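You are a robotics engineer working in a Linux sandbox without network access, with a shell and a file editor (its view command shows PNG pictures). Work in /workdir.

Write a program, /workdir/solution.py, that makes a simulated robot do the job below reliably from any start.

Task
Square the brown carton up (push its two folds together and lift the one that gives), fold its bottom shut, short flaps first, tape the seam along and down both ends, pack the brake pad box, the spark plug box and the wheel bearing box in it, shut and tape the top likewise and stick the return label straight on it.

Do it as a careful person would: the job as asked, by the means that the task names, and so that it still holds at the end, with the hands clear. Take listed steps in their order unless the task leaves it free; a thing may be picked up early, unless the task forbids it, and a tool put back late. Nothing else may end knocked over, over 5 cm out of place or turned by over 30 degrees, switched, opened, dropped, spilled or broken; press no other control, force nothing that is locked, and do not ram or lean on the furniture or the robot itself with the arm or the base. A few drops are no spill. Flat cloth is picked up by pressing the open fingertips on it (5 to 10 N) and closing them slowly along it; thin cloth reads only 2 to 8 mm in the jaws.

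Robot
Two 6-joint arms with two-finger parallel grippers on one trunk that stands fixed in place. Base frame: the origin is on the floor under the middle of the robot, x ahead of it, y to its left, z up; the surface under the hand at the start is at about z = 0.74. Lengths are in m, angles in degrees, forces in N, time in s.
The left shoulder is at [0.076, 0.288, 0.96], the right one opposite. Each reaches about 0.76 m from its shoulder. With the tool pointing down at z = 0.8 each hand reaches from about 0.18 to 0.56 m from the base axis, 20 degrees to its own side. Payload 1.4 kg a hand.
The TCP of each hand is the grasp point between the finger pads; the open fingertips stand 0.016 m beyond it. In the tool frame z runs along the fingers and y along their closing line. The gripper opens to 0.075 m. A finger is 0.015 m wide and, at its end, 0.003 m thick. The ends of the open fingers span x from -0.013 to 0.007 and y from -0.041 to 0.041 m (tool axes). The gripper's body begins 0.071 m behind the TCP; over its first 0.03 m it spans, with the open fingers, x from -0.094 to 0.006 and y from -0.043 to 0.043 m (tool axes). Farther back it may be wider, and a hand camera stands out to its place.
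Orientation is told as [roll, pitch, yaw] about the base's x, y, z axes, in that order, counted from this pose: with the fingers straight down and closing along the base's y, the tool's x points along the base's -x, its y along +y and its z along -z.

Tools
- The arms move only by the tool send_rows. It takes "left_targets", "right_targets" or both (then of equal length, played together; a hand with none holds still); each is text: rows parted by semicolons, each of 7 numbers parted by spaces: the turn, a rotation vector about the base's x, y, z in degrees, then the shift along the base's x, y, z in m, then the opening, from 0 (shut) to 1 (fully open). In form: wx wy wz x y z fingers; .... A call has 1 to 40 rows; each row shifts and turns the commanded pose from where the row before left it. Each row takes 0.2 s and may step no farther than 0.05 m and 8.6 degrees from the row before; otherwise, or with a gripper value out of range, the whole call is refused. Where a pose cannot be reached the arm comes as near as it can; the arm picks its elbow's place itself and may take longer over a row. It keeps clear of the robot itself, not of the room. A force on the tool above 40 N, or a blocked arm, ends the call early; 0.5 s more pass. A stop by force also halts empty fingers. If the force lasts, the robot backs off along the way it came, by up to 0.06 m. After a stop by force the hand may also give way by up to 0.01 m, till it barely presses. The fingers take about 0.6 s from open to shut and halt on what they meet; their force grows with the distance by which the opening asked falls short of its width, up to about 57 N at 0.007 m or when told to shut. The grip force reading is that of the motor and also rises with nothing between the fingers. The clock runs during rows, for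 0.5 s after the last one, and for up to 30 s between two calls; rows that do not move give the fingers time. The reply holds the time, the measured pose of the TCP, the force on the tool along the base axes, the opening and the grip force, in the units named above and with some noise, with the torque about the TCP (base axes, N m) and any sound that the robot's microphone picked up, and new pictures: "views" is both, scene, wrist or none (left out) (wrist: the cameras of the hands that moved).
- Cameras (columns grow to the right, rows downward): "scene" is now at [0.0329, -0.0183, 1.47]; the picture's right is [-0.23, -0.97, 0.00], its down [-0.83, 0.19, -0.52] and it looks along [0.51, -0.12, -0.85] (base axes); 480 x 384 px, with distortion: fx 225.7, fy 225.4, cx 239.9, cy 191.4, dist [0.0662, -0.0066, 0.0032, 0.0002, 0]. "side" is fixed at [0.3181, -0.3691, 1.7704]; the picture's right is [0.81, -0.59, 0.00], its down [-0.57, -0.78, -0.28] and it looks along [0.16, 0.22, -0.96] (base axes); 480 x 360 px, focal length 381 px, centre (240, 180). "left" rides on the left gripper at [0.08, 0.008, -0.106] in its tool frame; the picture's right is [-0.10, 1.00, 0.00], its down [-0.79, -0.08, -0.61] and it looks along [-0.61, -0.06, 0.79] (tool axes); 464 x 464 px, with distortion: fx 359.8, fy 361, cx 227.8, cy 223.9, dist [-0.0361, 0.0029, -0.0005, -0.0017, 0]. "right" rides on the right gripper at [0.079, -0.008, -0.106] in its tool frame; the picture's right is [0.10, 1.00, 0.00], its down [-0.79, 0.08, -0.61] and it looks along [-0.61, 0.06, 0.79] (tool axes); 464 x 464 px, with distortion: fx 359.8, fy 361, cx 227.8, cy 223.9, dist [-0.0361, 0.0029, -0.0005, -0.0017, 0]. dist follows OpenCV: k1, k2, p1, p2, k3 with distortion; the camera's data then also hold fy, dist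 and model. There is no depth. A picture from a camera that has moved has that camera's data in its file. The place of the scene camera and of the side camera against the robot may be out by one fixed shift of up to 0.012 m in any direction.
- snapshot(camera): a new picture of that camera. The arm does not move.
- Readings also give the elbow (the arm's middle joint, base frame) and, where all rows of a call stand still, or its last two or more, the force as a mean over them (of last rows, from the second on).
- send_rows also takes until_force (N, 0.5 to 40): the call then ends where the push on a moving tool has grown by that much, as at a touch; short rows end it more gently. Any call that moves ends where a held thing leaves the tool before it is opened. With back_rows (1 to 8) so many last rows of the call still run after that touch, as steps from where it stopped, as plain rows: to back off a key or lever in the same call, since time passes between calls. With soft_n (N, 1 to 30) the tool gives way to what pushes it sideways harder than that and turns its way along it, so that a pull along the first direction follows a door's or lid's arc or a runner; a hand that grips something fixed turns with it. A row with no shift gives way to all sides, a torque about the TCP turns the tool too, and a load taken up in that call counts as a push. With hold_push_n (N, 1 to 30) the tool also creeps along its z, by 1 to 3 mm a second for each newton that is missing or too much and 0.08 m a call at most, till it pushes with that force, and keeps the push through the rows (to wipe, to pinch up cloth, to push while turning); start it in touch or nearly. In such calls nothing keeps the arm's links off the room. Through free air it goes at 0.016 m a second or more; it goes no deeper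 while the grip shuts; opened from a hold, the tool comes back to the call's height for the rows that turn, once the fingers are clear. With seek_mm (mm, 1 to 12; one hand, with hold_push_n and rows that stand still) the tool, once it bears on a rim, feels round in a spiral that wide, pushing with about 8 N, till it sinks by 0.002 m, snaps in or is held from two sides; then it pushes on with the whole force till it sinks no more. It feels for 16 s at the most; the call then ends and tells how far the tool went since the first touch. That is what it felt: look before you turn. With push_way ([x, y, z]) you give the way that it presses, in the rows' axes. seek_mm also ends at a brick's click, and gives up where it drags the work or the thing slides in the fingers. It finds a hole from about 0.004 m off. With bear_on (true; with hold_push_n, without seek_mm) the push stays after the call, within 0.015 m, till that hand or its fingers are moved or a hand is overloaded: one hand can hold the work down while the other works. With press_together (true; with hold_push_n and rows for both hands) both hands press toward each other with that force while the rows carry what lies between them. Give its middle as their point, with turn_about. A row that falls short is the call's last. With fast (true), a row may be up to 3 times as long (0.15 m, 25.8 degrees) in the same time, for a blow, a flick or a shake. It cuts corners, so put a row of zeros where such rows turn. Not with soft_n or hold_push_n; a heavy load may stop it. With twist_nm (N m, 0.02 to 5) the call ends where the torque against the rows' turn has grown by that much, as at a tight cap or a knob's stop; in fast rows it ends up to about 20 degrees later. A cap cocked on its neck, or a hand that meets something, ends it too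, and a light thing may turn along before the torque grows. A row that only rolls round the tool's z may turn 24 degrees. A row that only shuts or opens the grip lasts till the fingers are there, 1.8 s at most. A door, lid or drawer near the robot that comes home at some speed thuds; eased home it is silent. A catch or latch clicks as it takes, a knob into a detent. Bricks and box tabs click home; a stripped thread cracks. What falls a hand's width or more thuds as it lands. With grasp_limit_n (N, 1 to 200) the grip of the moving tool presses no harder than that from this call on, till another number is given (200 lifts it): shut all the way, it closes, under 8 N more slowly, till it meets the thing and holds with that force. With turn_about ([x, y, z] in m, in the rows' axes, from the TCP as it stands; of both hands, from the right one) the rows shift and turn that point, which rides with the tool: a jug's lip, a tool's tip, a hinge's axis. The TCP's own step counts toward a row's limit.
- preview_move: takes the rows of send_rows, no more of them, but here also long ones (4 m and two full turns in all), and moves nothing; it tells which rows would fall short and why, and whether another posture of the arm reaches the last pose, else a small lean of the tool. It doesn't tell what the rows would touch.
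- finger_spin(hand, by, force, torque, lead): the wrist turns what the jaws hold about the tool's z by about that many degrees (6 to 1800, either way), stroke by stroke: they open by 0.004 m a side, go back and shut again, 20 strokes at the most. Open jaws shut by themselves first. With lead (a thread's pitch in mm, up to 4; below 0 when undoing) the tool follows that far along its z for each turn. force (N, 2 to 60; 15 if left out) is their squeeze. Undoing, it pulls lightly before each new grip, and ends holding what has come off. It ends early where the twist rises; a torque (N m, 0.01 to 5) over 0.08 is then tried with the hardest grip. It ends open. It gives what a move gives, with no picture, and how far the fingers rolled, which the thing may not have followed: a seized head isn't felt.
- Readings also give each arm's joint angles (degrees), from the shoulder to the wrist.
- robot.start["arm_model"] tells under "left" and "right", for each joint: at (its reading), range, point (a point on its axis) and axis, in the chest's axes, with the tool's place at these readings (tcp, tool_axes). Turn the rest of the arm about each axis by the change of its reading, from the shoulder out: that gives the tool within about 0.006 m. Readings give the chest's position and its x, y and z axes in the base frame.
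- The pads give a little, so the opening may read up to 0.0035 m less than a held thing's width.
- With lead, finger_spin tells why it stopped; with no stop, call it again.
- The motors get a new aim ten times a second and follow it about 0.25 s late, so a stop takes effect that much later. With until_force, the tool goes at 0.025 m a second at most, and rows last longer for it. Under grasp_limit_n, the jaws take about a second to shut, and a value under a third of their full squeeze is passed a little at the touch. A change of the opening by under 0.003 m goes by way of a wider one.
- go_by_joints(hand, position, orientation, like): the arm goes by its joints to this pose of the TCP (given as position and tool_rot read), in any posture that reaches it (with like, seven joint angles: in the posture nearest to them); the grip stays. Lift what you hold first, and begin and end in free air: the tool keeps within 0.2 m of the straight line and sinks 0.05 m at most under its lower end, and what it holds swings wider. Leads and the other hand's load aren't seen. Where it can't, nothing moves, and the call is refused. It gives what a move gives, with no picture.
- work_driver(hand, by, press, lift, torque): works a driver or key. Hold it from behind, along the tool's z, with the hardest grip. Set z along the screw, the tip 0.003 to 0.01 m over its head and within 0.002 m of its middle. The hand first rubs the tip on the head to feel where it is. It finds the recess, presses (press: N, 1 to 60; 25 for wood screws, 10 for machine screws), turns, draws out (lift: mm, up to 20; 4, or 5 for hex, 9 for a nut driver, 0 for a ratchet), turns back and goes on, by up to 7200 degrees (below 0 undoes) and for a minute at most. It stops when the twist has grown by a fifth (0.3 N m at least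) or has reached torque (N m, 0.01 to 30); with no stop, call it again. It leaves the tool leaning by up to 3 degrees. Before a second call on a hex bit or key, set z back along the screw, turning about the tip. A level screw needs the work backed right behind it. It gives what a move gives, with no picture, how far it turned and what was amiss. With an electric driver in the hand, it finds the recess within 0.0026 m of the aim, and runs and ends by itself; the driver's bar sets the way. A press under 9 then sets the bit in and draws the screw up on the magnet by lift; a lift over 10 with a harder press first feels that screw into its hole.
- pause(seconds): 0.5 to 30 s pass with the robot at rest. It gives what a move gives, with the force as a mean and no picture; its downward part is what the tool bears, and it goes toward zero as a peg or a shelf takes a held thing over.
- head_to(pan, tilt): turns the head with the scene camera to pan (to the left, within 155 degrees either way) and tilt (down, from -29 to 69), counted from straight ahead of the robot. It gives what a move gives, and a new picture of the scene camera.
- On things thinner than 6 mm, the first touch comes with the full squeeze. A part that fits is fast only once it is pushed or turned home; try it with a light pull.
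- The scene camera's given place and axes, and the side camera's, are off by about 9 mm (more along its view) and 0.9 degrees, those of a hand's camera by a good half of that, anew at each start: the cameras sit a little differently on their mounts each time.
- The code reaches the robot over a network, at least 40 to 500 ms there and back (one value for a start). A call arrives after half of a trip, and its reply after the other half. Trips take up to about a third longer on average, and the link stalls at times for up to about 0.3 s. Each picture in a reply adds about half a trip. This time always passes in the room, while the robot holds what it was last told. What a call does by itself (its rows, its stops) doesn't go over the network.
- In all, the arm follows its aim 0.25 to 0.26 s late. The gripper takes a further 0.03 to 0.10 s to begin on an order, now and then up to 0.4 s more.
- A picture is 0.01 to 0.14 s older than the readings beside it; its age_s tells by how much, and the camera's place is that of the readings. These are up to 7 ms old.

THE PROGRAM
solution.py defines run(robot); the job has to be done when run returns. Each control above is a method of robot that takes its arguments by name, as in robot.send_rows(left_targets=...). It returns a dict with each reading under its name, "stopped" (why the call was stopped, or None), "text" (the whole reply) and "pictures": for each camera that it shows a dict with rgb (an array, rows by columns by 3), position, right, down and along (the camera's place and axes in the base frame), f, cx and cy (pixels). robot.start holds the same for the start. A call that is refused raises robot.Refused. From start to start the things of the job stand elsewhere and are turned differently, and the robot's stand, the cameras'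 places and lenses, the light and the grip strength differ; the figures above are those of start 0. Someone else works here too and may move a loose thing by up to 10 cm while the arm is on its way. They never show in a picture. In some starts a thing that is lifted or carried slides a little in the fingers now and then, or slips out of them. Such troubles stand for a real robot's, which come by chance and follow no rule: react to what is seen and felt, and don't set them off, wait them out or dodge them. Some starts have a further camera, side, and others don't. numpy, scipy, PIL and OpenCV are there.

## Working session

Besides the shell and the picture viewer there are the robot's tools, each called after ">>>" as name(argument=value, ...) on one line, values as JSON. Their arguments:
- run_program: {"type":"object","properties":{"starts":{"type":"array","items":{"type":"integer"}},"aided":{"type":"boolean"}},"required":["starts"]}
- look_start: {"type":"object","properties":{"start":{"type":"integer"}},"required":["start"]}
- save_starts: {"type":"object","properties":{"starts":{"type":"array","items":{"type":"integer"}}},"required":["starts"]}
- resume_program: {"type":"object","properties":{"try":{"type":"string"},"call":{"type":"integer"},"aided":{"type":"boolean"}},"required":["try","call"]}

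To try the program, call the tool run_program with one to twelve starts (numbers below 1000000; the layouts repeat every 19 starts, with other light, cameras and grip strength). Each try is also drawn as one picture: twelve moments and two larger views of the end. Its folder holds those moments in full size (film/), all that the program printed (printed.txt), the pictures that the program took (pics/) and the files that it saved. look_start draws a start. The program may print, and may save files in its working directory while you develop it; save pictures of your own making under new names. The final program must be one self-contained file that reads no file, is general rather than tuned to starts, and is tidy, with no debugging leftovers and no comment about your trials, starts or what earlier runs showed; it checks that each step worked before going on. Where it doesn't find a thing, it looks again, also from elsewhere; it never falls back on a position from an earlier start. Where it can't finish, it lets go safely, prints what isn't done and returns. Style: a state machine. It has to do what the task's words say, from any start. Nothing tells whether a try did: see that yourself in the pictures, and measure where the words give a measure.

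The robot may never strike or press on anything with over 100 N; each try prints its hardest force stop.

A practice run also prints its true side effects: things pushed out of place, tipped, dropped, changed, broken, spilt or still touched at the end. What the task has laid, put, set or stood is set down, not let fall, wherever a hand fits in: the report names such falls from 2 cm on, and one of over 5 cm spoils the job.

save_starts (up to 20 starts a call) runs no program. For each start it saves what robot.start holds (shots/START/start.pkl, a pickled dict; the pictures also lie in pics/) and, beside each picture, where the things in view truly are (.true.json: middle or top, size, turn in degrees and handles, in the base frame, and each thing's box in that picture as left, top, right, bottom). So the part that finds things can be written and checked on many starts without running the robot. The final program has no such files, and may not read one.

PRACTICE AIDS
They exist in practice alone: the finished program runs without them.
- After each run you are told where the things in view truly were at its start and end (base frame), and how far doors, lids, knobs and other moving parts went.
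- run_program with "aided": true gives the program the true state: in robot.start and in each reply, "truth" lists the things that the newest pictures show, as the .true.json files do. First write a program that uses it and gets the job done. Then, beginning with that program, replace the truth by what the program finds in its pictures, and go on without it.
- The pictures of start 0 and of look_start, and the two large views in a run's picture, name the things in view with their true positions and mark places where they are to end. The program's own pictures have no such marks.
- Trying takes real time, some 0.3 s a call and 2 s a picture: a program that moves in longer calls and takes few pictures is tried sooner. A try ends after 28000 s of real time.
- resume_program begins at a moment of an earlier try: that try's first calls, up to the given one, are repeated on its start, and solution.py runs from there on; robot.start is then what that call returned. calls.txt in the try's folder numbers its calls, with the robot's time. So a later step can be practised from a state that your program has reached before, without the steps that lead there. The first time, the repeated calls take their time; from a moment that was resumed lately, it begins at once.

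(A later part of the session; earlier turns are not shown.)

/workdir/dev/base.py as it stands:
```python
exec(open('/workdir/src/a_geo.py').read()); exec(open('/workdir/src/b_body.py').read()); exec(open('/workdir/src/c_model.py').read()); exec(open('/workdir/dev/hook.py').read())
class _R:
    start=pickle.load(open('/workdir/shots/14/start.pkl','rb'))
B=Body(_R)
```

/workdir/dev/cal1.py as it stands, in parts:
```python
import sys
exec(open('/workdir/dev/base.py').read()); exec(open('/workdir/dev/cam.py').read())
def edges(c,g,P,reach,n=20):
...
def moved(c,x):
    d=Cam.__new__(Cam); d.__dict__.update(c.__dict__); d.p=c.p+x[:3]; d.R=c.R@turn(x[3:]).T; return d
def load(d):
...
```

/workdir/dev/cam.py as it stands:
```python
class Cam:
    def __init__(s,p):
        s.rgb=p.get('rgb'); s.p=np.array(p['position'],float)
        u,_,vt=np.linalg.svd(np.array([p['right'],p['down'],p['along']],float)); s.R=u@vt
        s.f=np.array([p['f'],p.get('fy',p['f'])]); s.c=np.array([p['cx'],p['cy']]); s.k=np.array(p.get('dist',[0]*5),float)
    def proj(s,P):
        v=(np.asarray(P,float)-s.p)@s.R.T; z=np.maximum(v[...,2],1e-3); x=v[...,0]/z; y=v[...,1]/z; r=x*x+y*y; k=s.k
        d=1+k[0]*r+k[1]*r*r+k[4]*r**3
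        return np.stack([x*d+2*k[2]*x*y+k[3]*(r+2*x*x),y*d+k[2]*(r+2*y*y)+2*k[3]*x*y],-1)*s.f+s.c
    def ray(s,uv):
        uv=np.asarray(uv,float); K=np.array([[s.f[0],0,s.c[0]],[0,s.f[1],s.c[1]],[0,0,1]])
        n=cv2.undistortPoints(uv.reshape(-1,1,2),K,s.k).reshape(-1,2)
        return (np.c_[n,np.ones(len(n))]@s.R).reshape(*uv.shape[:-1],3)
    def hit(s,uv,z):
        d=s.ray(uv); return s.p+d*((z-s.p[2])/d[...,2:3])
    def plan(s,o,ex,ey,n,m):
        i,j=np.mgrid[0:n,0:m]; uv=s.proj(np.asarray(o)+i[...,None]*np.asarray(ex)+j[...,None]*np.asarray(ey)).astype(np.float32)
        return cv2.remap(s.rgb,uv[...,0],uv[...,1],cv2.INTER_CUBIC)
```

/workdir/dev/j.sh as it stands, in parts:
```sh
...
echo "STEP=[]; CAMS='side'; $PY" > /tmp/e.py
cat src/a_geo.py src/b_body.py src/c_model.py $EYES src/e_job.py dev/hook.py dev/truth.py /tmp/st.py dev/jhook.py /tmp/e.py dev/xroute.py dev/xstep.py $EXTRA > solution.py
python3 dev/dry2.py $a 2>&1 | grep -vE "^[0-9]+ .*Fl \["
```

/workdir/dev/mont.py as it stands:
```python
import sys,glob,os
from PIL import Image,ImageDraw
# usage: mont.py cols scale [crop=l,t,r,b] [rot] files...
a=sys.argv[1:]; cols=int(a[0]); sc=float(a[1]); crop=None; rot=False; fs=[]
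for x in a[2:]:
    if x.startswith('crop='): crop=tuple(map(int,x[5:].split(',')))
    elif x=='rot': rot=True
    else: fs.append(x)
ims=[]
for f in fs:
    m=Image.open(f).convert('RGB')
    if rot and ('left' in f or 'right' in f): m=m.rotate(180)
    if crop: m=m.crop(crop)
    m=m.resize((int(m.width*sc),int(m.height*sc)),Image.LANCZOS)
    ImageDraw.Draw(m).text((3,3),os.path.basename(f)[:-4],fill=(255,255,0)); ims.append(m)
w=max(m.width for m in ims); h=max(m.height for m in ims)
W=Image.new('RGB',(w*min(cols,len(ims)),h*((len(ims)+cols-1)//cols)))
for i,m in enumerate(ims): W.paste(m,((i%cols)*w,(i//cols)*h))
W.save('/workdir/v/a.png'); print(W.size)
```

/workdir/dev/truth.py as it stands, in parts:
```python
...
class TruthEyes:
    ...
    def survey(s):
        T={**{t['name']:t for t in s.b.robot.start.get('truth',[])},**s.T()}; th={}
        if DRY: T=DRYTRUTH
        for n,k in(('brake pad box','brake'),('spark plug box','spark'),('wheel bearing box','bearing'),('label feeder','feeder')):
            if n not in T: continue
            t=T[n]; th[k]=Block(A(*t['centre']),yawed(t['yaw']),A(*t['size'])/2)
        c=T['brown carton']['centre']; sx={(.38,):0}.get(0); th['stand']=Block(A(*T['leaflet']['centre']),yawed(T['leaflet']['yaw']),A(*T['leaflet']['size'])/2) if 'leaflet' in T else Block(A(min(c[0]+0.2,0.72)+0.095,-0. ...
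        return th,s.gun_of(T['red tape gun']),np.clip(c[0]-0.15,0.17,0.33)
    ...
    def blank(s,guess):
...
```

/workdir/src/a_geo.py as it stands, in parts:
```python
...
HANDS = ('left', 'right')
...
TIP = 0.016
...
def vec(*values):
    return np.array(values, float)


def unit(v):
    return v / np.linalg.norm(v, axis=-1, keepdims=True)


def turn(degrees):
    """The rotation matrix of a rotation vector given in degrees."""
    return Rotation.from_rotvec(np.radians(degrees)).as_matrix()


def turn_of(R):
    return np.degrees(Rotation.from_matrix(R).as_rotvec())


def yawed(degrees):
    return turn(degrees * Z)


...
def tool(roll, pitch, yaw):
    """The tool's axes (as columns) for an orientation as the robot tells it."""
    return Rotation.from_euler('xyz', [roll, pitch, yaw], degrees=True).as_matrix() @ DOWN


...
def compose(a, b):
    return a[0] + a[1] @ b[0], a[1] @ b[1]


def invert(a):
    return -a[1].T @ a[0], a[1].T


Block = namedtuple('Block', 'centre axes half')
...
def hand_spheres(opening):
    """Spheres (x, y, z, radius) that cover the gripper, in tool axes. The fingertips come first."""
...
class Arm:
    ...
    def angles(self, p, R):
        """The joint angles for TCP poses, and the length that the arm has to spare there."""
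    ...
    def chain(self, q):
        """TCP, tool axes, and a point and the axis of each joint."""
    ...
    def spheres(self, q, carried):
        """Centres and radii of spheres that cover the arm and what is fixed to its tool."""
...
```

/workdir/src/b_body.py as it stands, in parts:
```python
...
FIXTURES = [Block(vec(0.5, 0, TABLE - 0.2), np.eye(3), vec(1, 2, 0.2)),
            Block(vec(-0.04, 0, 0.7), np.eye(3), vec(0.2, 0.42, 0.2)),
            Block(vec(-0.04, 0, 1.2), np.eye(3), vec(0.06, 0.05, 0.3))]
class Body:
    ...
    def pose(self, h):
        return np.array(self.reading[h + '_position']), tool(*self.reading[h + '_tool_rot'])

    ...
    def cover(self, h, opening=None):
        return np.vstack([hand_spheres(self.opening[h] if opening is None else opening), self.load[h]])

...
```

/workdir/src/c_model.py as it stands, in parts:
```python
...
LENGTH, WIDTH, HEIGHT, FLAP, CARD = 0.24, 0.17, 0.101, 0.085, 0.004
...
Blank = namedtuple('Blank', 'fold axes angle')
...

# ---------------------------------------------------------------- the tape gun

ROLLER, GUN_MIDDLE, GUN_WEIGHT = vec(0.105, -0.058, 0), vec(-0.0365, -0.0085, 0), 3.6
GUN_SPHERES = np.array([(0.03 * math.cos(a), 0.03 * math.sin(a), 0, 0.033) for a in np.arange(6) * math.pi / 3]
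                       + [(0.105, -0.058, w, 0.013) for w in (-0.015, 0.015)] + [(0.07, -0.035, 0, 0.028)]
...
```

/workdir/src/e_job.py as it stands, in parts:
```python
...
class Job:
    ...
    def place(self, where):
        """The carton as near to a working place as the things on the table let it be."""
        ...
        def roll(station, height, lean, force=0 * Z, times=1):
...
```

```bash
cd /workdir; cat > dev/cal2.py <<'E'
import sys
exec(open('/workdir/dev/cal1.py').read().split("if __name__")[0])
arm=B.arms['left']
def feats(o):
    r=o['r']; p,R=vec(*r['left_position']),tool(*r['left_tool_rot']); q=arm.angles(p,R)[0]; _,_,pts,ax=arm.chain(q)
    ms=[(0.5*(pts[1]+pts[2]),1.3,2),(0.5*(pts[2]+pts[3]),1.0,3),(0.5*(pts[3]+pts[4]),0.45,4),(pts[4],0.4,5),(p-0.1*R[:,2]-0.03*R[:,0],0.7,6)]
    tau=np.array([sum(ax[j]@np.cross(c-pts[j],-9.81*m*Z) for c,m,k in ms if j<k) for j in range(6)])
    qa=arm.angles(vec(*o['aim'][0]),tool(*o['aim'][1]))[0]
    o.update(p=p,R=R,q=q,tau=tau,lag=np.degrees(qa-q),base=arm.chain(q)[:2])
def fit(obs,P,use,show=True):
    names=dict(off=6,mount=6,lab=3,sag=6,back=6,gain=6,lash=6,tilt=3,shift=3,cyc=12); sl={}; n=0
    for k in use: sl[k]=slice(n,n+names[k]); n+=names[k]
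    prior=dict(off=[5]*6,mount=[8]*3+[1]*3,lab=[.3,.3,.3],sag=[3]*6,back=[2]*6,gain=[.1]*6,lash=[2]*6,tilt=[2]*3,shift=[8]*3,cyc=[2]*12); sig=np.concatenate([prior[k] for k in use])
    def f(x):
        g=lambda k:x[sl[k]] if k in sl else np.zeros(names[k]); out=[]; c0=P.mean(0)
        for o in obs:
            dq=g('off')+g('sag')*o['tau']+g('back')*np.tanh(o['tau']/0.05)+g('gain')*np.degrees(o['q'])+g('lash')*np.tanh(o['lag']/0.1)+g('cyc')[:6]*np.sin(o['q'])+g('cyc')[6:]*np.cos(o['q'])
            T=compose(arm.chain(o['q']+np.radians(dq))[:2],invert(o['base'])); T=compose((arm.base+g('shift')/1000-turn(g('tilt'))@arm.base,turn(g('tilt'))),T); c=o['c']; m=g('mount')
            p,R=compose(T,(c.p+o['R']@m[:3]/1000,turn(o['R']@m[3:])@c.R.T)); d=moved(c,np.zeros(6)); d.p,d.R=p,R.T
            Q=c0+(o['Q']-c0)@yawed(g('lab')[2]).T+vec(*g('lab')[:2],0)/1000
            out.append(((d.proj(Q)-o['px'])*o['nn']).sum(1)[::3])
        f.out=out; return np.r_[np.concatenate(out),x/sig]
    x=least_squares(f,np.zeros(n),x_scale=sig).x; r=f(x)[:-n]
    print('+'.join(use),'rms %.2f'%np.sqrt((r**2).mean()),*[(k+str(x[sl[k]].round(3 if k=='gain' else 2))) for k in use if show and k!='lab'])
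    return x,f
if __name__=='__main__':
  for d in sys.argv[1:]:
    obs,P=pickle.load(open('/tmp/%s.pkl'%d,'rb')); [feats(o) for o in obs]; print(d)
    b=['off','mount','lab']
    for extra in([],['sag'],['back'],['gain'],['lash'],['tilt','shift'],['sag','back'],['sag','gain'],['sag','back','gain','tilt','shift']): fit(obs,P,b+extra)
E
python3 dev/cal2.py 075_start3 075_start13
```

```text
075_start3
off+mount+lab rms 3.95 off[-0.09  0.79  0.05  0.58  1.14 33.42] mount[-35.96  73.82  10.52   0.79   0.33  37.08]
off+mount+lab+sag rms 3.00 off[0.01 0.19 4.06 1.21 0.86 9.71] mount[-12.    30.    13.54   0.71   1.37  12.41] sag[  0.    -0.02  -0.84   0.68   3.54 -10.13]
off+mount+lab+back rms 3.96 off[-0.1   0.64  0.1   0.36  1.15 32.87] mount[-35.31  72.95  10.59   0.78   0.37  36.58] back[ 0.    0.1   0.02  0.18  0.02 -0.48]
off+mount+lab+gain rms 3.40 off[ 0.75 -2.07 -5.14  0.99  0.89 23.03] mount[-20.14  55.4   23.03   0.29   0.33  26.41] gain[ 0.028  0.059  0.055  0.027 -0.001  0.005]
off+mount+lab+lash rms 3.10 off[ 0.13  0.95 -0.68  1.39  0.69  9.81] mount[-8.02 30.87 11.22  0.62 -0.12 12.96] lash[-0.16 -0.16  0.04 -0.33 -0.29 -1.23]
off+mount+lab+tilt+shift rms 3.96 off[ 0.56 -2.    0.68  0.58  1.16 27.36] mount[-28.02  64.61  11.03   0.8    0.48  31.21] tilt[1.08 2.66 0.11] shift[  3.92 -10.1    8.43]
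off+mount+lab+sag+back rms 2.84 off[-0.03 -0.06  3.76  0.64  0.9  10.36] mount[-13.74  30.91  13.97   0.75   1.75  12.81] sag[-0.   -0.01 -0.9   0.81  2.59 -1.19] back[-0.   -0.01  0.61  0.58  0.43 -0.89]
off+mount+lab+sag+gain rms 2.61 off[ 1.72 -1.72  2.93  1.2   0.73  6.46] mount[-4.83 22.58 28.94  0.4   0.29  9.15] sag[ -0.    -0.33  -0.66  -1.2    3.66 -10.98] gain[ 0.062  0.077  0.035  0.016  0.022 -0.005]
off+mount+lab+sag+back+gain+tilt+shift rms 2.42 off[ 0.93 -3.06  1.27 -0.06  0.8   7.08] mount[-4.38 22.96 27.9   0.33  0.42  9.34] sag[ 0.   -0.49 -0.47 -0.54  2.01  4.17] back[ 0.   -0.49  0.2   0.18  0.47 -1.47] gain[ 0.057  0.096  0.038  0.024  0.036 -0.005] tilt[2.27 3.83 0.15] shift[ 4.64  1.91 16.7 ]
075_start13
off+mount+lab rms 3.00 off[ 0.15  0.49  0.02 -0.25 -1.04 17.45] mount[-10.96  46.19   1.84   1.37   0.09  20.86]
off+mount+lab+sag rms 2.94 off[ 0.11  0.14 -0.1  -0.37 -0.93 14.8 ] mount[-8.34 40.53  1.38  1.33 -0.02 18.08] sag[ 0.    0.06 -0.07  0.61 -0.82  1.57]
off+mount+lab+back rms 2.99 off[ 0.14  0.43 -0.02 -1.81 -1.02 17.23] mount[-10.76  45.63   2.03   1.39   0.08  20.53] back[-0.    0.07 -0.    1.59 -0.01  0.41]
off+mount+lab+gain rms 2.41 off[ 0.92 -3.58 -2.41 -1.24 -0.63  7.66] mount[-0.55 23.43 16.65  0.84 -0.39 10.79] gain[ 0.056  0.062  0.049  0.033  0.02  -0.006]
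off+mount+lab+lash rms 2.26 off[ 0.08  0.47 -0.53  0.4  -0.84 11.8 ] mount[-6.43 34.27  2.09  1.06  0.03 15.83] lash[-0.17 -0.11 -0.07 -0.36 -0.32 -0.06]
off+mount+lab+tilt+shift rms 2.95 off[-0.44  3.34 -0.61 -0.14 -0.94 14.06] mount[-8.18 38.46 -0.05  1.3  -0.02 17.21] tilt[-0.38 -2.65 -0.08] shift[ 0.92  5.8  -5.91]
off+mount+lab+sag+back rms 2.92 off[ 0.1   0.15 -0.06 -1.83 -0.9  12.69] mount[-6.74 35.87  0.85  1.25 -0.   15.96] sag[ 0.    0.06 -0.09  0.61 -1.67  0.58] back[ 0.    0.02 -0.01  1.53  0.23  0.17]
off+mount+lab+sag+gain rms 2.21 off[ 1.21 -5.58 -2.03  2.74 -0.45  7.32] mount[-0.99 23.1  20.27  1.02 -0.3  10.49] sag[ 0.    0.11 -0.01 -3.24 -1.13  0.15] gain[ 0.078  0.062  0.052  0.008  0.017 -0.014]
off+mount+lab+sag+back+gain+tilt+shift rms 2.07 off[ 0.43 -7.73 -4.69  0.76 -0.48  6.15] mount[ 1.27 19.84 28.2   1.01 -0.19  8.72] sag[-0.    0.18  0.02 -1.24 -1.08  2.45] back[-0.   -1.24 -0.75 -0.61  0.18 -0.18] gain[ 0.087  0.077  0.082  0.039  0.028 -0.01 ] tilt[1.67 3.01 0.06] shift[-7.21 10.36 13.81]
```

```bash
cd /workdir
python3 dev/mont.py 3 1 runs/075_start8/c003_scene.png runs/067_start{10,4,7,11,16}/c003_scene.png
```

```text
(1440, 768)
```

View /workdir/v/a.png

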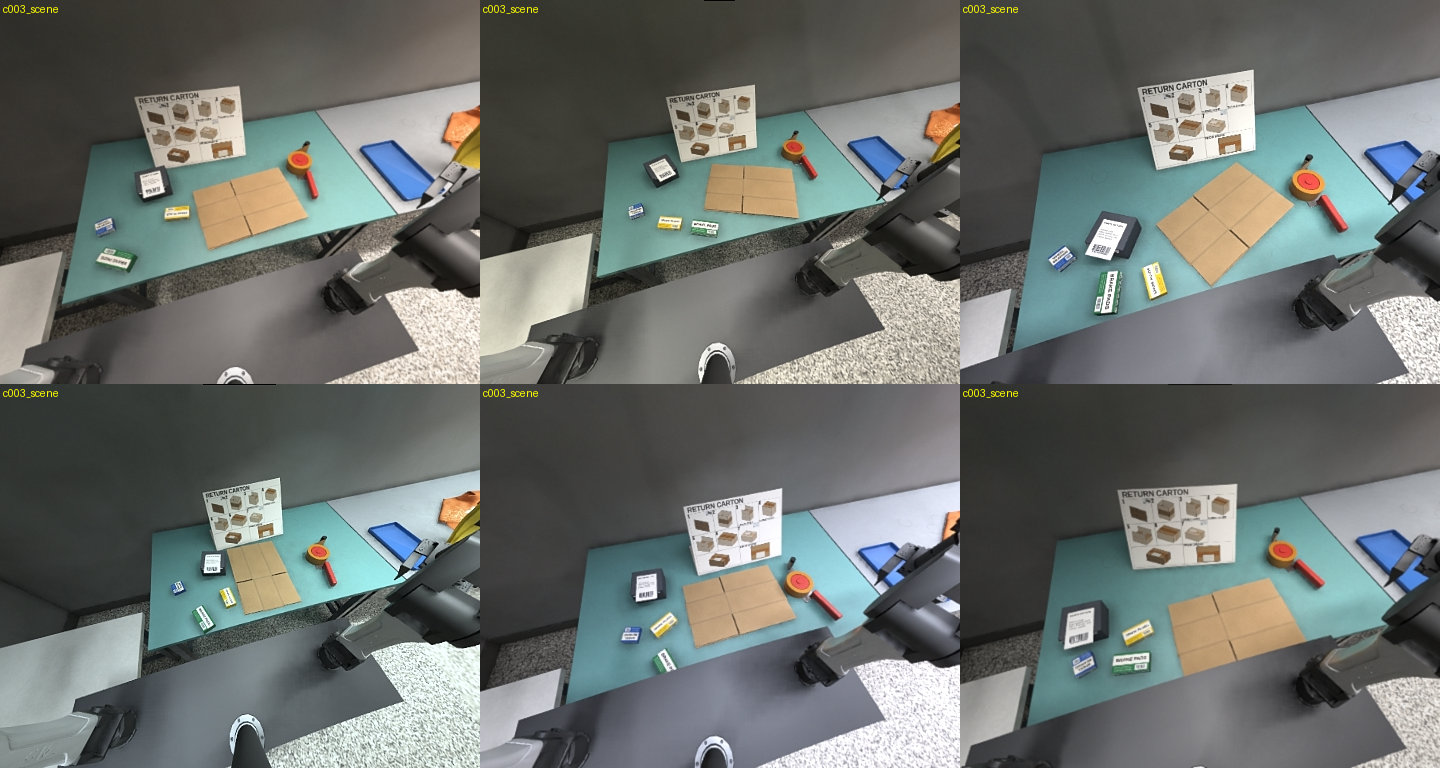

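```bash
cd /workdir; cat > src/d_view.py <<'E'


# ---------------------------------------------------------------- pictures

def cube_edges(count):
    """Points along the edges of the cube from -1 to 1, and the axis along which each edge runs."""
    steps = np.linspace(-1, 1, 2 * count + 1)[1::2]
    points = [np.roll((t, a, b), k) for k in range(3) for a in (1, -1) for b in (1, -1) for t in steps]
    return np.array(points), np.repeat(np.eye(3, dtype=bool), 4 * count, axis=0)


CUBE, CUBE_RUN = cube_edges(14)
Contour = namedtuple('Contour', 'owner local pixel normal rim')
Contour.__doc__ = """Points on the visible edges of blocks; normals point outward, and on the rim the background lies beyond."""


def pierced(origin, rays, blocks):
    """How far each ray runs, in its own lengths, before it meets one of the blocks."""
    first = np.full(len(rays), np.inf)
    for block in blocks:
        way = rays @ block.axes + 1e-12
        middle, half = (block.centre - origin) @ block.axes / way, block.half / np.abs(way)
        near, far = (middle - half).max(-1), (middle + half).min(-1)
        first = np.where((near < far) & (near > 0), np.minimum(first, near), first)
    return first


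def on_blocks(blocks, owner, local):
    centres, axes, halves = (np.array(part)[owner] for part in zip(*blocks))
    return centres + np.einsum('nij,nj->ni', axes, local * halves)


class View:
    """A picture, its camera's pose (axes: right, down, along), and what stood in the way when it was taken."""

    def __init__(self, picture):
        self.rgb = np.asarray(picture['rgb'], np.float32)
        self.focal, self.middle = vec(picture['f'], picture.get('fy', picture['f'])), vec(picture['cx'], picture['cy'])
        self.lens = np.array(picture.get('dist', [0] * 5), float)
        axes = np.array([picture[k] for k in ('right', 'down', 'along')], float).T
        self.pose = np.array(picture['position'], float), Rotation.from_matrix(axes).as_matrix()
        self.spheres, self.screens = np.zeros((0, 4)), []

    def project(self, points):
        v = (points - self.pose[0]) @ self.pose[1]
        x, y = (np.clip(v[..., k] / np.maximum(v[..., 2], 1e-3), -2, 2) for k in (0, 1))
        r, k = x * x + y * y, self.lens
        gain = 1 + r * (k[0] + r * (k[1] + r * k[4]))
        return np.stack([x * gain + 2 * k[2] * x * y + k[3] * (r + 2 * x * x),
                         y * gain + 2 * k[3] * x * y + k[2] * (r + 2 * y * y)], -1) * self.focal + self.middle

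    def rays(self, pixels):
        flat = cv2.undistortPoints(((pixels - self.middle) / self.focal).reshape(-1, 1, 2), np.eye(3), self.lens)
        return np.c_[flat[:, 0], np.ones(len(flat))] @ self.pose[1].T

    def on_level(self, pixels, z):
        rays = self.rays(np.asarray(pixels, float))
        return self.pose[0] + rays * (z - self.pose[0][2]) / rays[:, 2:]

    def sample(self, image, pixels):
        flat = pixels.reshape(-1, pixels.shape[-2], 2).astype(np.float32)
        values = cv2.remap(image, flat[..., 0], flat[..., 1], cv2.INTER_LINEAR, borderMode=cv2.BORDER_REPLICATE)
        return values.reshape(pixels.shape[:-1] + image.shape[2:])

    def sees(self, points, blocks=()):
        """Whether points lie in the picture, and behind neither the arms, the screens nor these blocks."""
        rays, pixels = points - self.pose[0], self.project(points)
        far = np.linalg.norm(rays, axis=1)
        seen = (np.abs(pixels - self.middle) < self.middle - 4).all(1) & (rays @ self.pose[1][:, 2] > 0.5 * far)
        seen &= pierced(self.pose[0], rays, [*blocks, *self.screens]) > 1 - 0.002 / far
        offsets = self.spheres[:, :3] - self.pose[0]
        depth = (rays / far[:, None]) @ offsets.T
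        behind_sphere = ((offsets ** 2).sum(1) - depth ** 2 < self.spheres[:, 3] ** 2) & (depth > 0) & (depth < far[:, None] + self.spheres[:, 3])
        return seen & ~behind_sphere.any(1)

    def contour(self, blocks):
        owner, local, run = [], [], []
        for n, block in enumerate(blocks):
            facing = (CUBE * ((self.pose[0] - block.centre) @ block.axes) > block.half) & ~CUBE_RUN
            keep = (facing.sum(1) == 1) & (CUBE_RUN @ block.half > 0.006)
            owner += [n] * keep.sum()
            local.append(CUBE[keep])
            run.append(CUBE_RUN[keep] @ block.axes.T)
        owner, local, run = np.array(owner, int), np.vstack(local), np.vstack(run)
        points = on_blocks(blocks, owner, local)
        pixel = self.project(points)
        normal = unit(self.project(points + 0.001 * run) - pixel + 1e-9)[:, ::-1] * (1, -1)
        normal *= np.sign((normal * (pixel - self.project(on_blocks(blocks, owner, 0.9 * local)))).sum(1))[:, None]
        rim = np.isinf(pierced(self.pose[0], self.rays(pixel + 2.5 * normal), blocks))
        seen = self.sees(points, blocks)
        return Contour(*(part[seen] for part in (owner, local, pixel, normal, rim)))

    def drops(self, image, contour, reach):
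        """For each point of a contour: how far along its normal the image falls most steeply, and by how much."""
        offsets = np.arange(-reach - 2.5, reach + 2.6, 0.5)
        profile = self.sample(image, contour.pixel[:, None] + offsets[:, None] * contour.normal[:, None])
        fall, offsets = profile[:, :-4] - profile[:, 4:], offsets[2:-2]
        best = 3 + np.argmax((fall * (1 - 0.4 * (offsets / (reach + 1)) ** 2))[:, 3:-3], axis=1)
        around = np.take_along_axis(fall, best[:, None] + np.arange(-3, 4), 1)
        weight = np.maximum(around - 0.5 * around[:, 3:4], 0) + 1e-6
        return offsets[best] + 0.5 * (weight @ np.arange(-3, 4)) / weight.sum(1), around[:, 3]

    def silhouette(self, blocks):
        mask = np.zeros(self.rgb.shape[:2], np.uint8)
        for block in blocks:
            pixels = self.project(block.centre + (np.sign(CUBE) * block.half) @ block.axes.T)
            cv2.fillConvexPoly(mask, cv2.convexHull(np.round(pixels * 16).astype(np.int32)), 1, shift=4)
        return mask

    def hue(self, weights):
        """A weighted sum of red, green and blue, over their plain sum."""
        return (self.rgb @ np.float32(weights)) / (self.rgb.sum(-1) + 30)


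def fit(views, images, build, spread, reaches, least=0.15, extra=None):
    """The parameters x that lay the rim of the blocks build(x) on the edges in the images, and the share of it that then fits.

    spread holds how far each parameter is expected to lie from zero. build may also move the views.
    """
    x, spread, share = np.zeros(len(spread)), np.array(spread, float), 0.0
    for reach in reaches:
        blocks, matches, total = build(x), [], 0
        for view, image in zip(views, images):
            contour = view.contour(blocks)
            contour = Contour(*(part[contour.rim] for part in contour))
            total += len(contour.rim)
            if len(contour.rim):
                offset, fall = view.drops(image, contour, reach)
                found = contour._replace(pixel=contour.pixel + offset[:, None] * contour.normal)
                matches.append((view, Contour(*(part[fall > least] for part in found))))
        if sum(len(found.rim) for _, found in matches) < 10:
            return x * 0, 0.0

        def misses(x):
            blocks = build(x)
            return np.concatenate([((view.project(on_blocks(blocks, found.owner, found.local)) - found.pixel) * found.normal).sum(1)
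                                   for view, found in matches])

        def residuals(x):
            miss, tolerance = misses(x), max(0.8, reach / 4)
            return np.r_[np.sign(miss) * np.sqrt(np.log1p((miss / tolerance) ** 2)) / 2, x / spread, extra(x) if extra else []]

        x = least_squares(residuals, x, x_scale=spread, diff_step=None, max_nfev=8, ftol=1e-3).x
        share = (np.abs(misses(x)) < max(1.5, reach / 2)).sum() / total
    return x, share
E
cat > dev/eb.py <<'E'
import sys,json,glob,time
exec(open('/workdir/dev/base.py').read()); exec(open('/workdir/src/d_view.py').read())
def start(i): return pickle.load(open(f'/workdir/shots/{i}/start.pkl','rb'))
def truth0(i):
    D={}
    for f in glob.glob(f'/workdir/shots/{i}/pics/*.true.json'):
        T=json.load(open(f)); D.update({t['name']:t for t in (T if isinstance(T,list) else T.get('things',T))})
    return D
_L={}
def rd(t): return glob.glob(f'/workdir/runs/{t}*')[0]
def log(t):
    if t not in _L: _L[t]={e['n']:e for e in pickle.load(open(rd(t)+'/log.pkl','rb'))}
    return _L[t]
def picture(t,n,c): return dict(log(t)[n]['pics'][c],rgb=cv2.imread(rd(t)+'/c%03d_%s.png'%(n,c))[:,:,::-1].copy())
def tru(t,n): return {x['name']:x for x in log(t)[n]['r'].get('truth') or []}
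def save(ims,cols=9,name='a'):
    h=max(m.shape[0] for m in ims); w=max(m.shape[1] for m in ims); cols=min(cols,len(ims)); W=np.zeros((h*((len(ims)+cols-1)//cols),w*cols,3),np.uint8)
    for i,m in enumerate(ims): W[i//cols*h:i//cols*h+m.shape[0],i%cols*w:i%cols*w+m.shape[1]]=np.clip(m if m.ndim==3 else m[...,None],0,255)
    cv2.imwrite(f'/workdir/v/{name}.png',W[:,:,::-1])
def draw(v,blocks,k=1,crop=None,image=None):
    im=cv2.resize(np.clip(v.rgb if image is None else np.dstack([image*255]*3),0,255).astype(np.uint8),None,fx=k,fy=k,interpolation=cv2.INTER_CUBIC)
    for bl in blocks:
        c=v.contour(bl)
        for u,r in zip(c.pixel,c.rim): cv2.circle(im,tuple(np.round(((u+.5)*k-.5)*16).astype(int)),16,(255,0,0) if r else (0,0,255),-1,shift=4)
    if crop is not None:
        u=np.clip((v.project(crop[0])*k).astype(int)-crop[1]//2,0,np.array(im.shape[1::-1])-crop[1]); im=im[u[1]:u[1]+crop[1],u[0]:u[0]+crop[1]]
    return im
E
cat > /tmp/y.py <<'E'
exec(open('/workdir/dev/eb.py').read())
ims=[]
for t in('075_start3','075_start13'):
  for h in HANDS:
    ns=[n for n,e in log(t).items() if h in e['pics'] and n>56 and e['r'][h+'_opening']>0.07]; V=[View(picture(t,n,h)) for n in ns]
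    r=log(t)[ns[0]]['r']; p,R=vec(*r[h+'_position']),tool(*r[h+'_tool_rot']); st=np.array([v.rgb for v in V]); print(len(V),r[h+'_opening'])
    ch=np.percentile(st.max(-1)-st.min(-1),70,axis=0); lum=np.percentile(st.max(-1),70,axis=0)
    for s in(1,-1):
        u=V[0].project(p+R@vec(0,s*0.039,0.016)).round().astype(int)
        for g in(lum,ch*3): ims.append(cv2.resize(g[u[1]-30:u[1]+30,u[0]-30:u[0]+30],None,fx=3,fy=3,interpolation=cv2.INTER_NEAREST))
save(ims,8)
E
python3 /tmp/y.py
```

```text
6 0.0749
8 0.0749
4 0.075
4 0.0749
```

View /workdir/v/a.png

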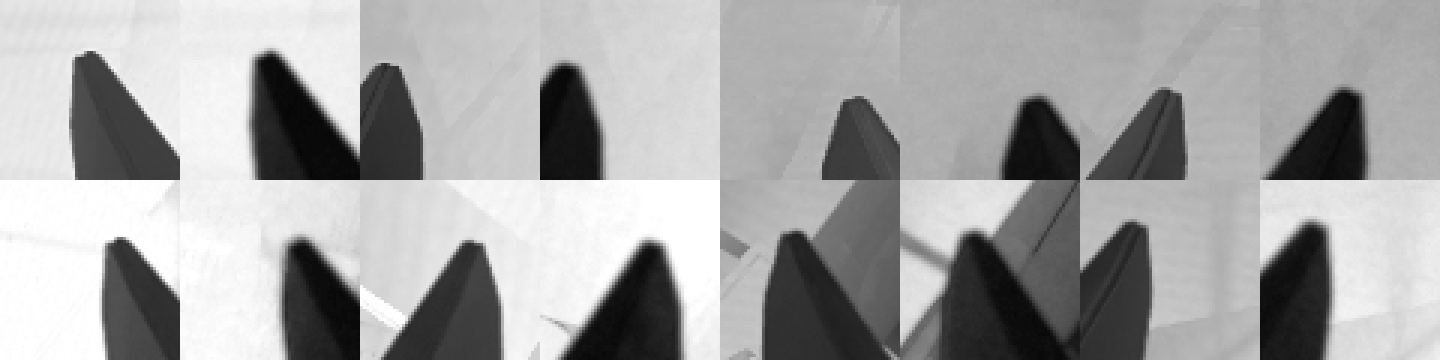

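```bash
cd /workdir; cat >> src/d_view.py <<'E'


def fingertip(views, expected):
    """The pixel of a fingertip's end, from pictures that a hand's camera took of different backgrounds."""
    left, top = np.round(expected).astype(int) - 45
    window = np.percentile([view.rgb[top:top + 100, left:left + 90].max(-1) for view in views], 75, axis=0)
    window = cv2.resize(window, None, fx=4, fy=4, interpolation=cv2.INTER_LINEAR)
    count, labels, stats, _ = cv2.connectedComponentsWithStats((window < 0.62 * np.median(window[:120])).astype(np.uint8))
    fingers = [n for n in range(1, count) if stats[n, 1] > 0 and stats[n, 1] + stats[n, 3] == len(window) and stats[n, 4] > 1000]
    if not fingers:
        return None
    rows, columns = np.nonzero(labels == max(fingers, key=lambda n: stats[n, 3]))
    return vec(columns[rows < rows.min() + 10].mean(), rows.min()) / 4 - 0.4 + (left, top)
E
cat > /tmp/y.py <<'E'
exec(open('/workdir/dev/eb.py').read())
D=[]
for i in range(19):
  S=start(i)
  for h in HANDS:
    v=View(S['pictures'][h]); p,R=vec(*S[h+'_position']),tool(*S[h+'_tool_rot'])
    u=[fingertip([v],v.project(p+R@vec(0,s*0.039,0.016))) for s in(1,-1)]
    if u[0] is None or u[1] is None: continue
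    a,b=(v.rays(np.array(u))@R); o=(v.pose[0]-p)@R
    P=[o+r*(0.016-o[2])/r[2] for r in(a,b)]; D.append([(P[0][0]+P[1][0])/2,(P[0][1]+P[1][1])/2,(P[0][1]-P[1][1])/2,P[0][0]-P[1][0],*o])
D=np.array(D)*1000; print(len(D),np.median(D,0).round(1),D.mean(0).round(1),D.std(0).round(1))
E
python3 /tmp/y.py
```

```text
30 [   5.2   -0.2   39.2    0.    79.5   -7.3 -105.8] [   5.1   -0.    39.3    0.2   79.5   -1.5 -106.2] [3.9 3.6 2.9 1.7 0.4 7.5 0.7]
```

```bash
cd /workdir; python3 - <<'E'
p='src/c_model.py'; s=open(p).read()
s=s.replace('''

# ---------------------------------------------------------------- the tape gun
''','''

def blank_plates(blank):
    """The four walls, each with its flaps."""
    rising = blank.axes @ turn(blank.angle * Y)
    low, rise = blank.fold + CARD / 2 * Z, -WIDTH * rising[:, 0]
    along, over = -LENGTH * blank.axes[:, 0], CARD * rising[:, 2] * math.cos(math.radians(blank.angle))
    wide, narrow = vec(LENGTH, HEIGHT + 2 * FLAP + 0.002, CARD) / 2, vec(WIDTH, HEIGHT + 2 * FLAP - 0.006, CARD) / 2
    return [Block(low + along / 2, blank.axes, wide), Block(low + along + rise / 2, rising, narrow),
            Block(low + over + rise / 2, rising, narrow), Block(low + over + rise + along / 2, blank.axes, wide)]


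def nudged(pose, x):
    """A pose shifted by x[0] and x[1] on the table and turned by x[2] degrees."""
    return pose[0] + vec(x[0], x[1], 0), yawed(x[2]) @ pose[1]


# ---------------------------------------------------------------- the tape gun
''')
open(p,'w').write(s)
p='src/d_view.py'; s=open(p).read()
s=s.replace("def fit(views, images, build, spread, reaches, least=0.15, extra=None):","def fit(views, images, build, spread, reaches, slack=0.8, extra=None):")
s=s.replace("fall > least","fall > 0.2").replace("max(0.8, reach / 4)","max(slack, reach / 4)").replace("max(1.5, reach / 2)","2 * slack").replace(" diff_step=None,","")
s=s.replace("""        x = least_squares(residuals, x, x_scale=spread, max_nfev=8, ftol=1e-3).x
""","""        x = least_squares(residuals, x, x_scale=spread, max_nfev=8, ftol=1e-3).x
""")
open(p,'w').write(s)
E
cat > /tmp/y.py <<'E'
exec(open('/workdir/dev/eb.py').read())
def skewed(x): return x[:3],turn(x[3:6])
def card(v): return np.clip(v.hue((1,0,-1))*4+0.4,0,1)
def calibrate(blank,shots):
    tips=[]
    for k,h in enumerate(HANDS):
        own=[s for s in shots if s[0]==h and s[4]]
        for side in(1,-1):
            spot=compose(invert(own[0][3]),(vec(0.0052,side*0.0392,TIP),np.eye(3)))[0]; lens=own[0][1]; keep=lens.pose; lens.pose=(0*Z,np.eye(3))
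            px=fingertip([s[1] for s in own],lens.project(spot)); lens.pose=keep
            if px is not None: tips.append((k,spot,lens.rays(px[None])[0]@lens.pose[1]))
    def build(x):
        for h,view,q,mount,_ in shots:
            own=x[3+12*HANDS.index(h):][:12]
            view.pose=compose(compose(B.arms[h].chain(q+np.radians(own[:6]))[:2],mount),skewed(own[6:]))
        return blank_plates(Blank(*nudged(blank,x),2))
    def extra(x):
        seen=[(compose(invert(skewed(x[9+12*k:])),(spot,np.eye(3)))[0],ray) for k,spot,ray in tips]
        return np.ravel([(v/v[2]-ray)[:2]*300 for v,ray in seen])
    arm=[0.6,0.8,0.8,1.2,1.2,3,0.005,0.005,0.01,0.5,0.5,0.5]
    V=[s[1] for s in shots]
    x,share=fit(V,[card(v) for v in V],build,[0.02,0.02,3]+arm*2,(50,25,12,8),4,extra)
    return x,share,build(x),len(tips)
ims=[]
for t in('075_start3','075_start13'):
    shots=[]; T=tru(t,3)['brown carton']; ax=yawed(T['yaw']+180); f=vec(*T['centre'][:2],0.74)+0.12*ax[:,0]; blank=Blank(f+(0.01,-0.008,0),yawed(1)@ax,2)
    for n,e in log(t).items():
        for h in HANDS:
            if h in e['pics'] and n>56:
                r=e['r']; v=View(picture(t,n,h)); pose=vec(*r[h+'_position']),tool(*r[h+'_tool_rot']); q=B.arms[h].angles(*pose)[0]
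                c,rad=B.arms[h].spheres(q,hand_spheres(r[h+'_opening']/0.075)); v.spheres=np.c_[c,rad+0.006][:35]; v.screens=FIXTURES[1:2]
                shots.append((h,v,q,compose(invert(pose),v.pose),r[h+'_opening']>0.07))
    t0=time.time(); x,share,bl,nt=calibrate(blank,shots); print(t,len(shots),nt,time.time()-t0,share,'\n',x[:3],'\n',x[3:15],'\n',x[15:])
    ims+=[cv2.resize(draw(s[1],[bl]),None,fx=.5,fy=.5,interpolation=cv2.INTER_AREA) for s in shots[::3]]
    obs,P=None,None
    exec(open('/workdir/dev/cam.py').read()); obs,P=pickle.load(open('/tmp/%s.pkl'%t,'rb')); E0=[];E1=[]
    for o in obs:
        r=o['r']; c=o['c']; pose=vec(*r['left_position']),tool(*r['left_tool_rot']); cam=(c.p,c.R.T); true=(c.p+o['x'][:3],turn(o['x'][3:])@c.R.T)
        est=compose(compose(B.arms['left'].chain(B.arms['left'].angles(*pose)[0]+np.radians(x[3:9]))[:2],compose(invert(pose),cam)),skewed(x[9:15]))
        pt=(P.mean(0),np.eye(3))
        for E,g in((E0,cam),(E1,est)): d=compose(g,compose(invert(true),pt)); E.append(np.r_[(d[0]-pt[0])*1000,turn_of(d[1])])
    for E in(E0,E1): print(' label err mean',np.mean(E,0).round(1),'std',np.std(E,0).round(1))
save(ims,6)
E
python3 /tmp/y.py
```

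```text
075_start3 18 4 4.649731636047363 0.8335343787696019 
 [-0.0137  0.0094  0.6555] 
 [ 0.9485  0.3232  1.0258  0.1481  1.2748 -1.9092  0.0047 -0.0008  0.0118  0.1261 -0.4495  0.1705] 
 [ 0.689  -0.2272  0.5055 -1.0839 -0.0787  0.7559 -0.0022 -0.006   0.007  -0.3826  0.0132 -0.2527]
 label err mean [-5.3  0.2 15.6 -3.  -0.6  1.5] std [4.4 5.1 4.9 1.2 0.9 0.8]
 label err mean [-0.7 12.8 -3.3 -0.5 -0.4  1.4] std [2.9 3.6 3.6 0.6 0.7 0.5]
075_start13 18 4 5.627868890762329 0.8069241011984021 
 [-0.0054  0.0076 -1.1107] 
 [ 1.1405  0.5188  0.5502 -0.7753 -1.3735 -4.6445 -0.0036  0.0002 -0.0016  0.0789 -0.062   0.1168] 
 [ 0.1895 -1.7994 -0.4577  0.6034  0.4974  3.1175 -0.0048  0.0025  0.031   0.6082 -0.7196  4.1789]
 label err mean [ 1.3  2.6  2.1 -1.5  0.2  2.5] std [3.  3.  4.1 1.1 2.  0.9]
 label err mean [ 1.5  8.6 -2.5 -0.2 -0.4 -0.3] std [2.3 2.  2.4 0.3 0.6 0.4]
```

View /workdir/v/a.png

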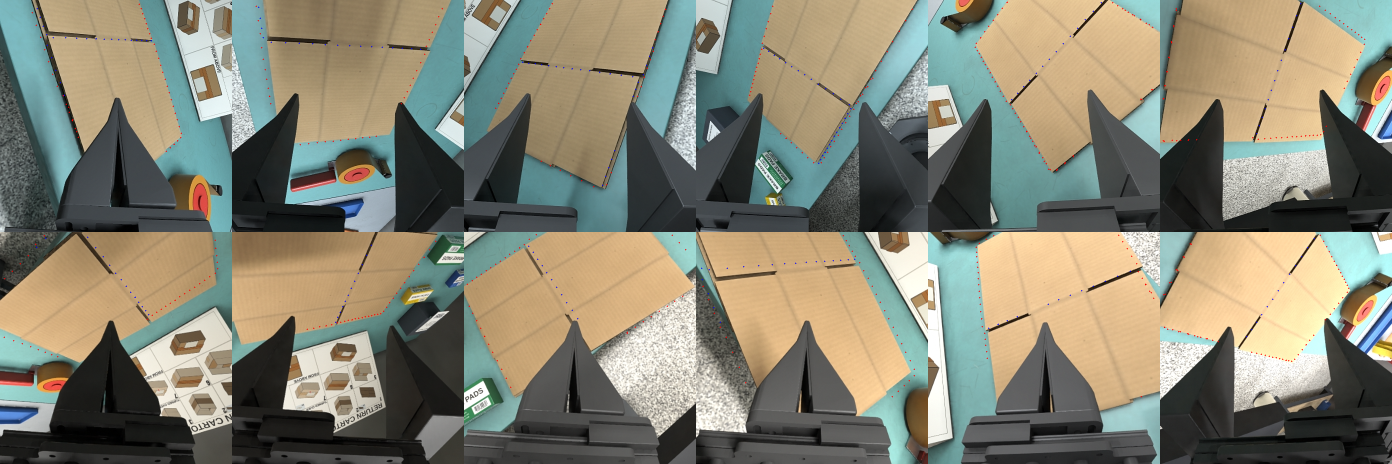

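```bash
cd /workdir; sed -i 's/ims+=\[cv2.resize(draw(s\[1\],\[bl\]),None,fx=.5,fy=.5,interpolation=cv2.INTER_AREA) for s in shots\[::3\]\]/ims+=[draw(shots[0][1],[bl],1.4)] if t=="075_start3" else [draw(shots[3][1],[bl],1.4,image=card(shots[3][1]))]/' /tmp/y.py; python3 /tmp/y.py >/dev/null
```

```text
(no output)
```

View /workdir/v/a.png

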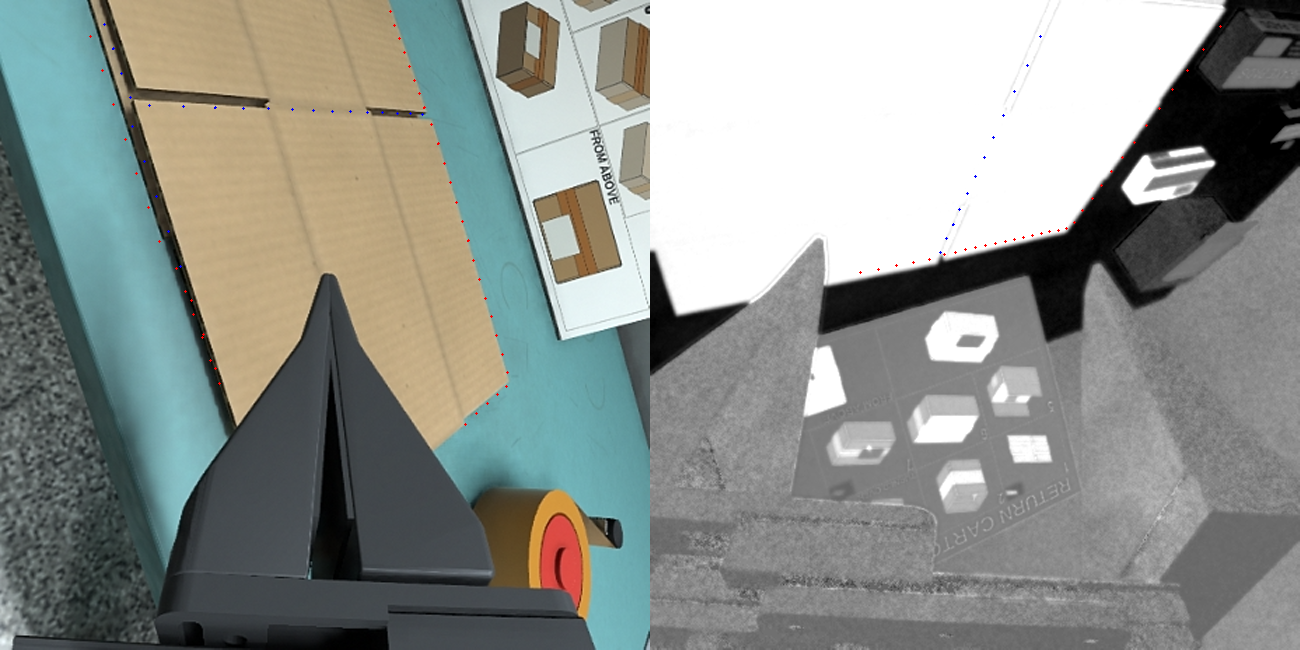

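```bash
cd /workdir; cat > /tmp/y.py <<'E'
exec(open('/workdir/dev/eb.py').read())
rows={}
for i in range(19):
    S=start(i); T=truth0(i)
    for cam,pic in S['pictures'].items():
        v=View(pic); c=v.rgb/(v.rgb.sum(-1,keepdims=True)+1); teal=(c[...,1]-c[...,0]>0.07)&(np.abs(c[...,1]-c[...,2])<0.07)&(v.rgb.sum(-1)>150)
        if teal.mean()<0.03 or cam=='side': continue
        t=np.median(v.rgb[teal],0); rows.setdefault('teal'+cam[:1],[]).append([t[0]/t[1],t[2]/t[1],t[1]])
        if cam!='scene': continue
        g=v.rgb*(vec(100,160,155)/t); g=g/g.sum(-1,keepdims=True)
        for n,pr in(('brown carton',None),('return label',None),('brake pad box',lambda c:c[:,1]-c[:,2]),('spark plug box',lambda c:c[:,0]-c[:,2]),('wheel bearing box',lambda c:c[:,2]-c[:,1]),('red tape gun',lambda c:c[:,0]-c[:,1])):
            if n not in T: continue
            u=v.project(vec(*T[n]['centre'])).round().astype(int); w=g[max(u[1]-9,0):u[1]+10,max(u[0]-9,0):u[0]+10].reshape(-1,3)
            if len(w)<100: continue
            rows.setdefault(n,[]).append(np.median(w,0) if pr is None else w[np.argsort(pr(w))[-15:]].mean(0))
for k,r in rows.items(): r=np.array(r); print(k,len(r),np.percentile(r,[5,50,95],axis=0).T.round(2).tolist())
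print([ (round(start(i)['pictures']['scene']['f']),np.round(start(i)['pictures']['scene']['position'],2).tolist()) for i in range(0,19,2)])
E
python3 /tmp/y.py
```

```text
teals 19 [[0.66, 0.71, 0.76], [0.92, 0.97, 1.02], [117.9, 132.0, 146.7]]
brown carton 19 [[0.33, 0.38, 0.39], [0.35, 0.36, 0.36], [0.25, 0.26, 0.32]]
return label 19 [[0.3, 0.31, 0.31], [0.35, 0.35, 0.35], [0.34, 0.34, 0.35]]
brake pad box 19 [[0.18, 0.22, 0.24], [0.44, 0.46, 0.49], [0.31, 0.32, 0.33]]
spark plug box 19 [[0.42, 0.45, 0.47], [0.41, 0.43, 0.44], [0.09, 0.12, 0.17]]
wheel bearing box 19 [[0.15, 0.19, 0.26], [0.31, 0.32, 0.35], [0.39, 0.49, 0.53]]
tealr 19 [[0.67, 0.71, 0.75], [0.93, 0.97, 1.02], [118.8, 144.0, 162.1]]
teall 19 [[0.66, 0.72, 0.74], [0.94, 0.97, 1.03], [105.7, 127.0, 153.2]]
red tape gun 2 [[0.6, 0.6, 0.6], [0.24, 0.24, 0.24], [0.16, 0.16, 0.17]]
[(226, [0.03, -0.02, 1.47]), (228, [0.03, -0.01, 1.46]), (240, [0.03, -0.0, 1.46]), (236, [0.04, 0.0, 1.47]), (212, [0.04, 0.03, 1.48]), (188, [0.03, -0.02, 1.46]), (181, [0.03, 0.01, 1.47]), (209, [0.04, 0.01, 1.47]), (218, [0.03, 0.0, 1.46]), (219, [0.04, 0.0, 1.47])]/tmp/y.py:10: RuntimeWarning: invalid value encountered in divide
  g=v.rgb*(vec(100,160,155)/t); g=g/g.sum(-1,keepdims=True)
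```

```bash
cd /workdir; python3 - <<'E'
p='src/d_view.py'; s=open(p).read()
s=s.replace('''        self.rgb = np.asarray(picture['rgb'], np.float32)
''','''        rgb = np.asarray(picture['rgb'], np.float32)
        r, g, b = np.moveaxis(rgb / (rgb.sum(-1, keepdims=True) + 30), -1, 0)
        table = (g - r > 0.06) & (np.abs(g - b) < 0.04)
        self.rgb = rgb * (TEAL / np.median(rgb[table], axis=0) if table.mean() > 0.02 else 1)
''')
s=s.replace('''CUBE, CUBE_RUN = cube_edges(14)
''','''CUBE, CUBE_RUN = cube_edges(14)
TEAL = np.float32([100, 141, 137])
''')
a=s.index('    def hue(self'); b=s.index('def fit(')
s=s[:a]+'''    def colour(self, name):
        """From 0 to 1, how much each pixel has the colour of that thing. The table serves as the measure of light."""
        r, g, b = np.moveaxis(self.rgb / (self.rgb.sum(-1, keepdims=True) + 30), -1, 0)
        return {'table': lambda: ramp(g - r, 0.04, 0.07) * ramp(np.abs(g - b - 0.01), 0.06, 0.035),
                'card': lambda: ramp(r - b, -0.06, 0.11),
                'tape': lambda: ramp(r - b, 0.2, 0.3),
                'red': lambda: ramp(r - g, 0.2, 0.3),
                'gun': lambda: ramp(r - g, 0.03, 0.14),
                'brake': lambda: ramp(np.minimum(g - b, g - r), 0.04, 0.08),
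                'spark': lambda: ramp(np.minimum(g - b - 0.06, 0.35 - 2 * (r - g)), 0.07, 0.15),
                'bearing': lambda: ramp(b - g, 0.02, 0.08),
                'white': lambda: ramp(self.rgb.min(-1), 125, 165) * ramp(np.abs(r - b), 0.09, 0.05),
                'dark': lambda: ramp(self.rgb.max(-1), 105, 80) * ramp(g - r, 0.07, 0.04)}[name]()

    def search(self, image, place, reach, turns):
        """The best match of the blocks place(x) to a patch in the image, over shifts within reach and these turns: its worth and x."""
        hidden, found = self.hidden(), []
        for degrees in turns:
            blocks = place(vec(0, 0, degrees))
            inside = self.silhouette(blocks)
            left, top, width, height = cv2.boundingRect(inside)
            if width < 3 or height < 3:
                continue
            centre = np.mean([block.centre for block in blocks], axis=0)
            scale = self.focal[0] / np.linalg.norm(centre - self.pose[0])
            rim, far = int(0.012 * scale) + 1, int(reach * scale) + 1
            inside = np.pad(inside[top:top + height, left:left + width], rim).astype(np.float32)
            around = cv2.dilate(inside, np.ones((2 * rim + 1,) * 2)) - inside
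            patch = np.pad(np.where(hidden, np.float32(0.5), image), far + rim, constant_values=0.5)
            patch = patch[top:top + height + 2 * (far + rim), left:left + width + 2 * (far + rim)]
            _, worth, _, spot = cv2.minMaxLoc(cv2.matchTemplate(patch, inside / inside.sum() - around / around.sum(), cv2.TM_CCORR))
            shift = self.on_level([self.project(centre) + spot - far], centre[2])[0] - centre
            found.append((worth, vec(shift[0], shift[1], degrees)))
        return max(found, key=lambda match: match[0], default=(0.0, np.zeros(3)))

    def hidden(self):
        """The pixels that the arms and the screens cover."""
        mask = self.silhouette(self.screens)
        for *centre, radius in self.spheres:
            depth = (centre - self.pose[0]) @ self.pose[1][:, 2]
            if depth > radius + 0.03:
                cv2.circle(mask, tuple(self.project(centre).astype(int).tolist()), int(self.focal[0] * radius / depth), 1, -1)
        return mask > 0


def ramp(values, low, high):
    return np.clip((values - low) / (high - low), 0, 1)


'''+s[b:]
open(p,'w').write(s)
E
cat > /tmp/y.py <<'E'
exec(open('/workdir/dev/eb.py').read())
ims=[]
for t in('067_start7','067_start11','067_start16'):
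    v=View(picture(t,3,'scene')); C=v.colour
    a=np.dstack([C('card')*255,C('table')*120+C('white')*255,C('dark')*255]); b=np.dstack([C('red')*255+C('spark')*255,C('brake')*255+C('spark')*255,C('bearing')*255])+C('gun')[...,None]*70
    ims+=[a[70:310],b[70:310],v.rgb[70:310]]
save(ims,3)
E
python3 /tmp/y.py
```

```text
(no output)
```

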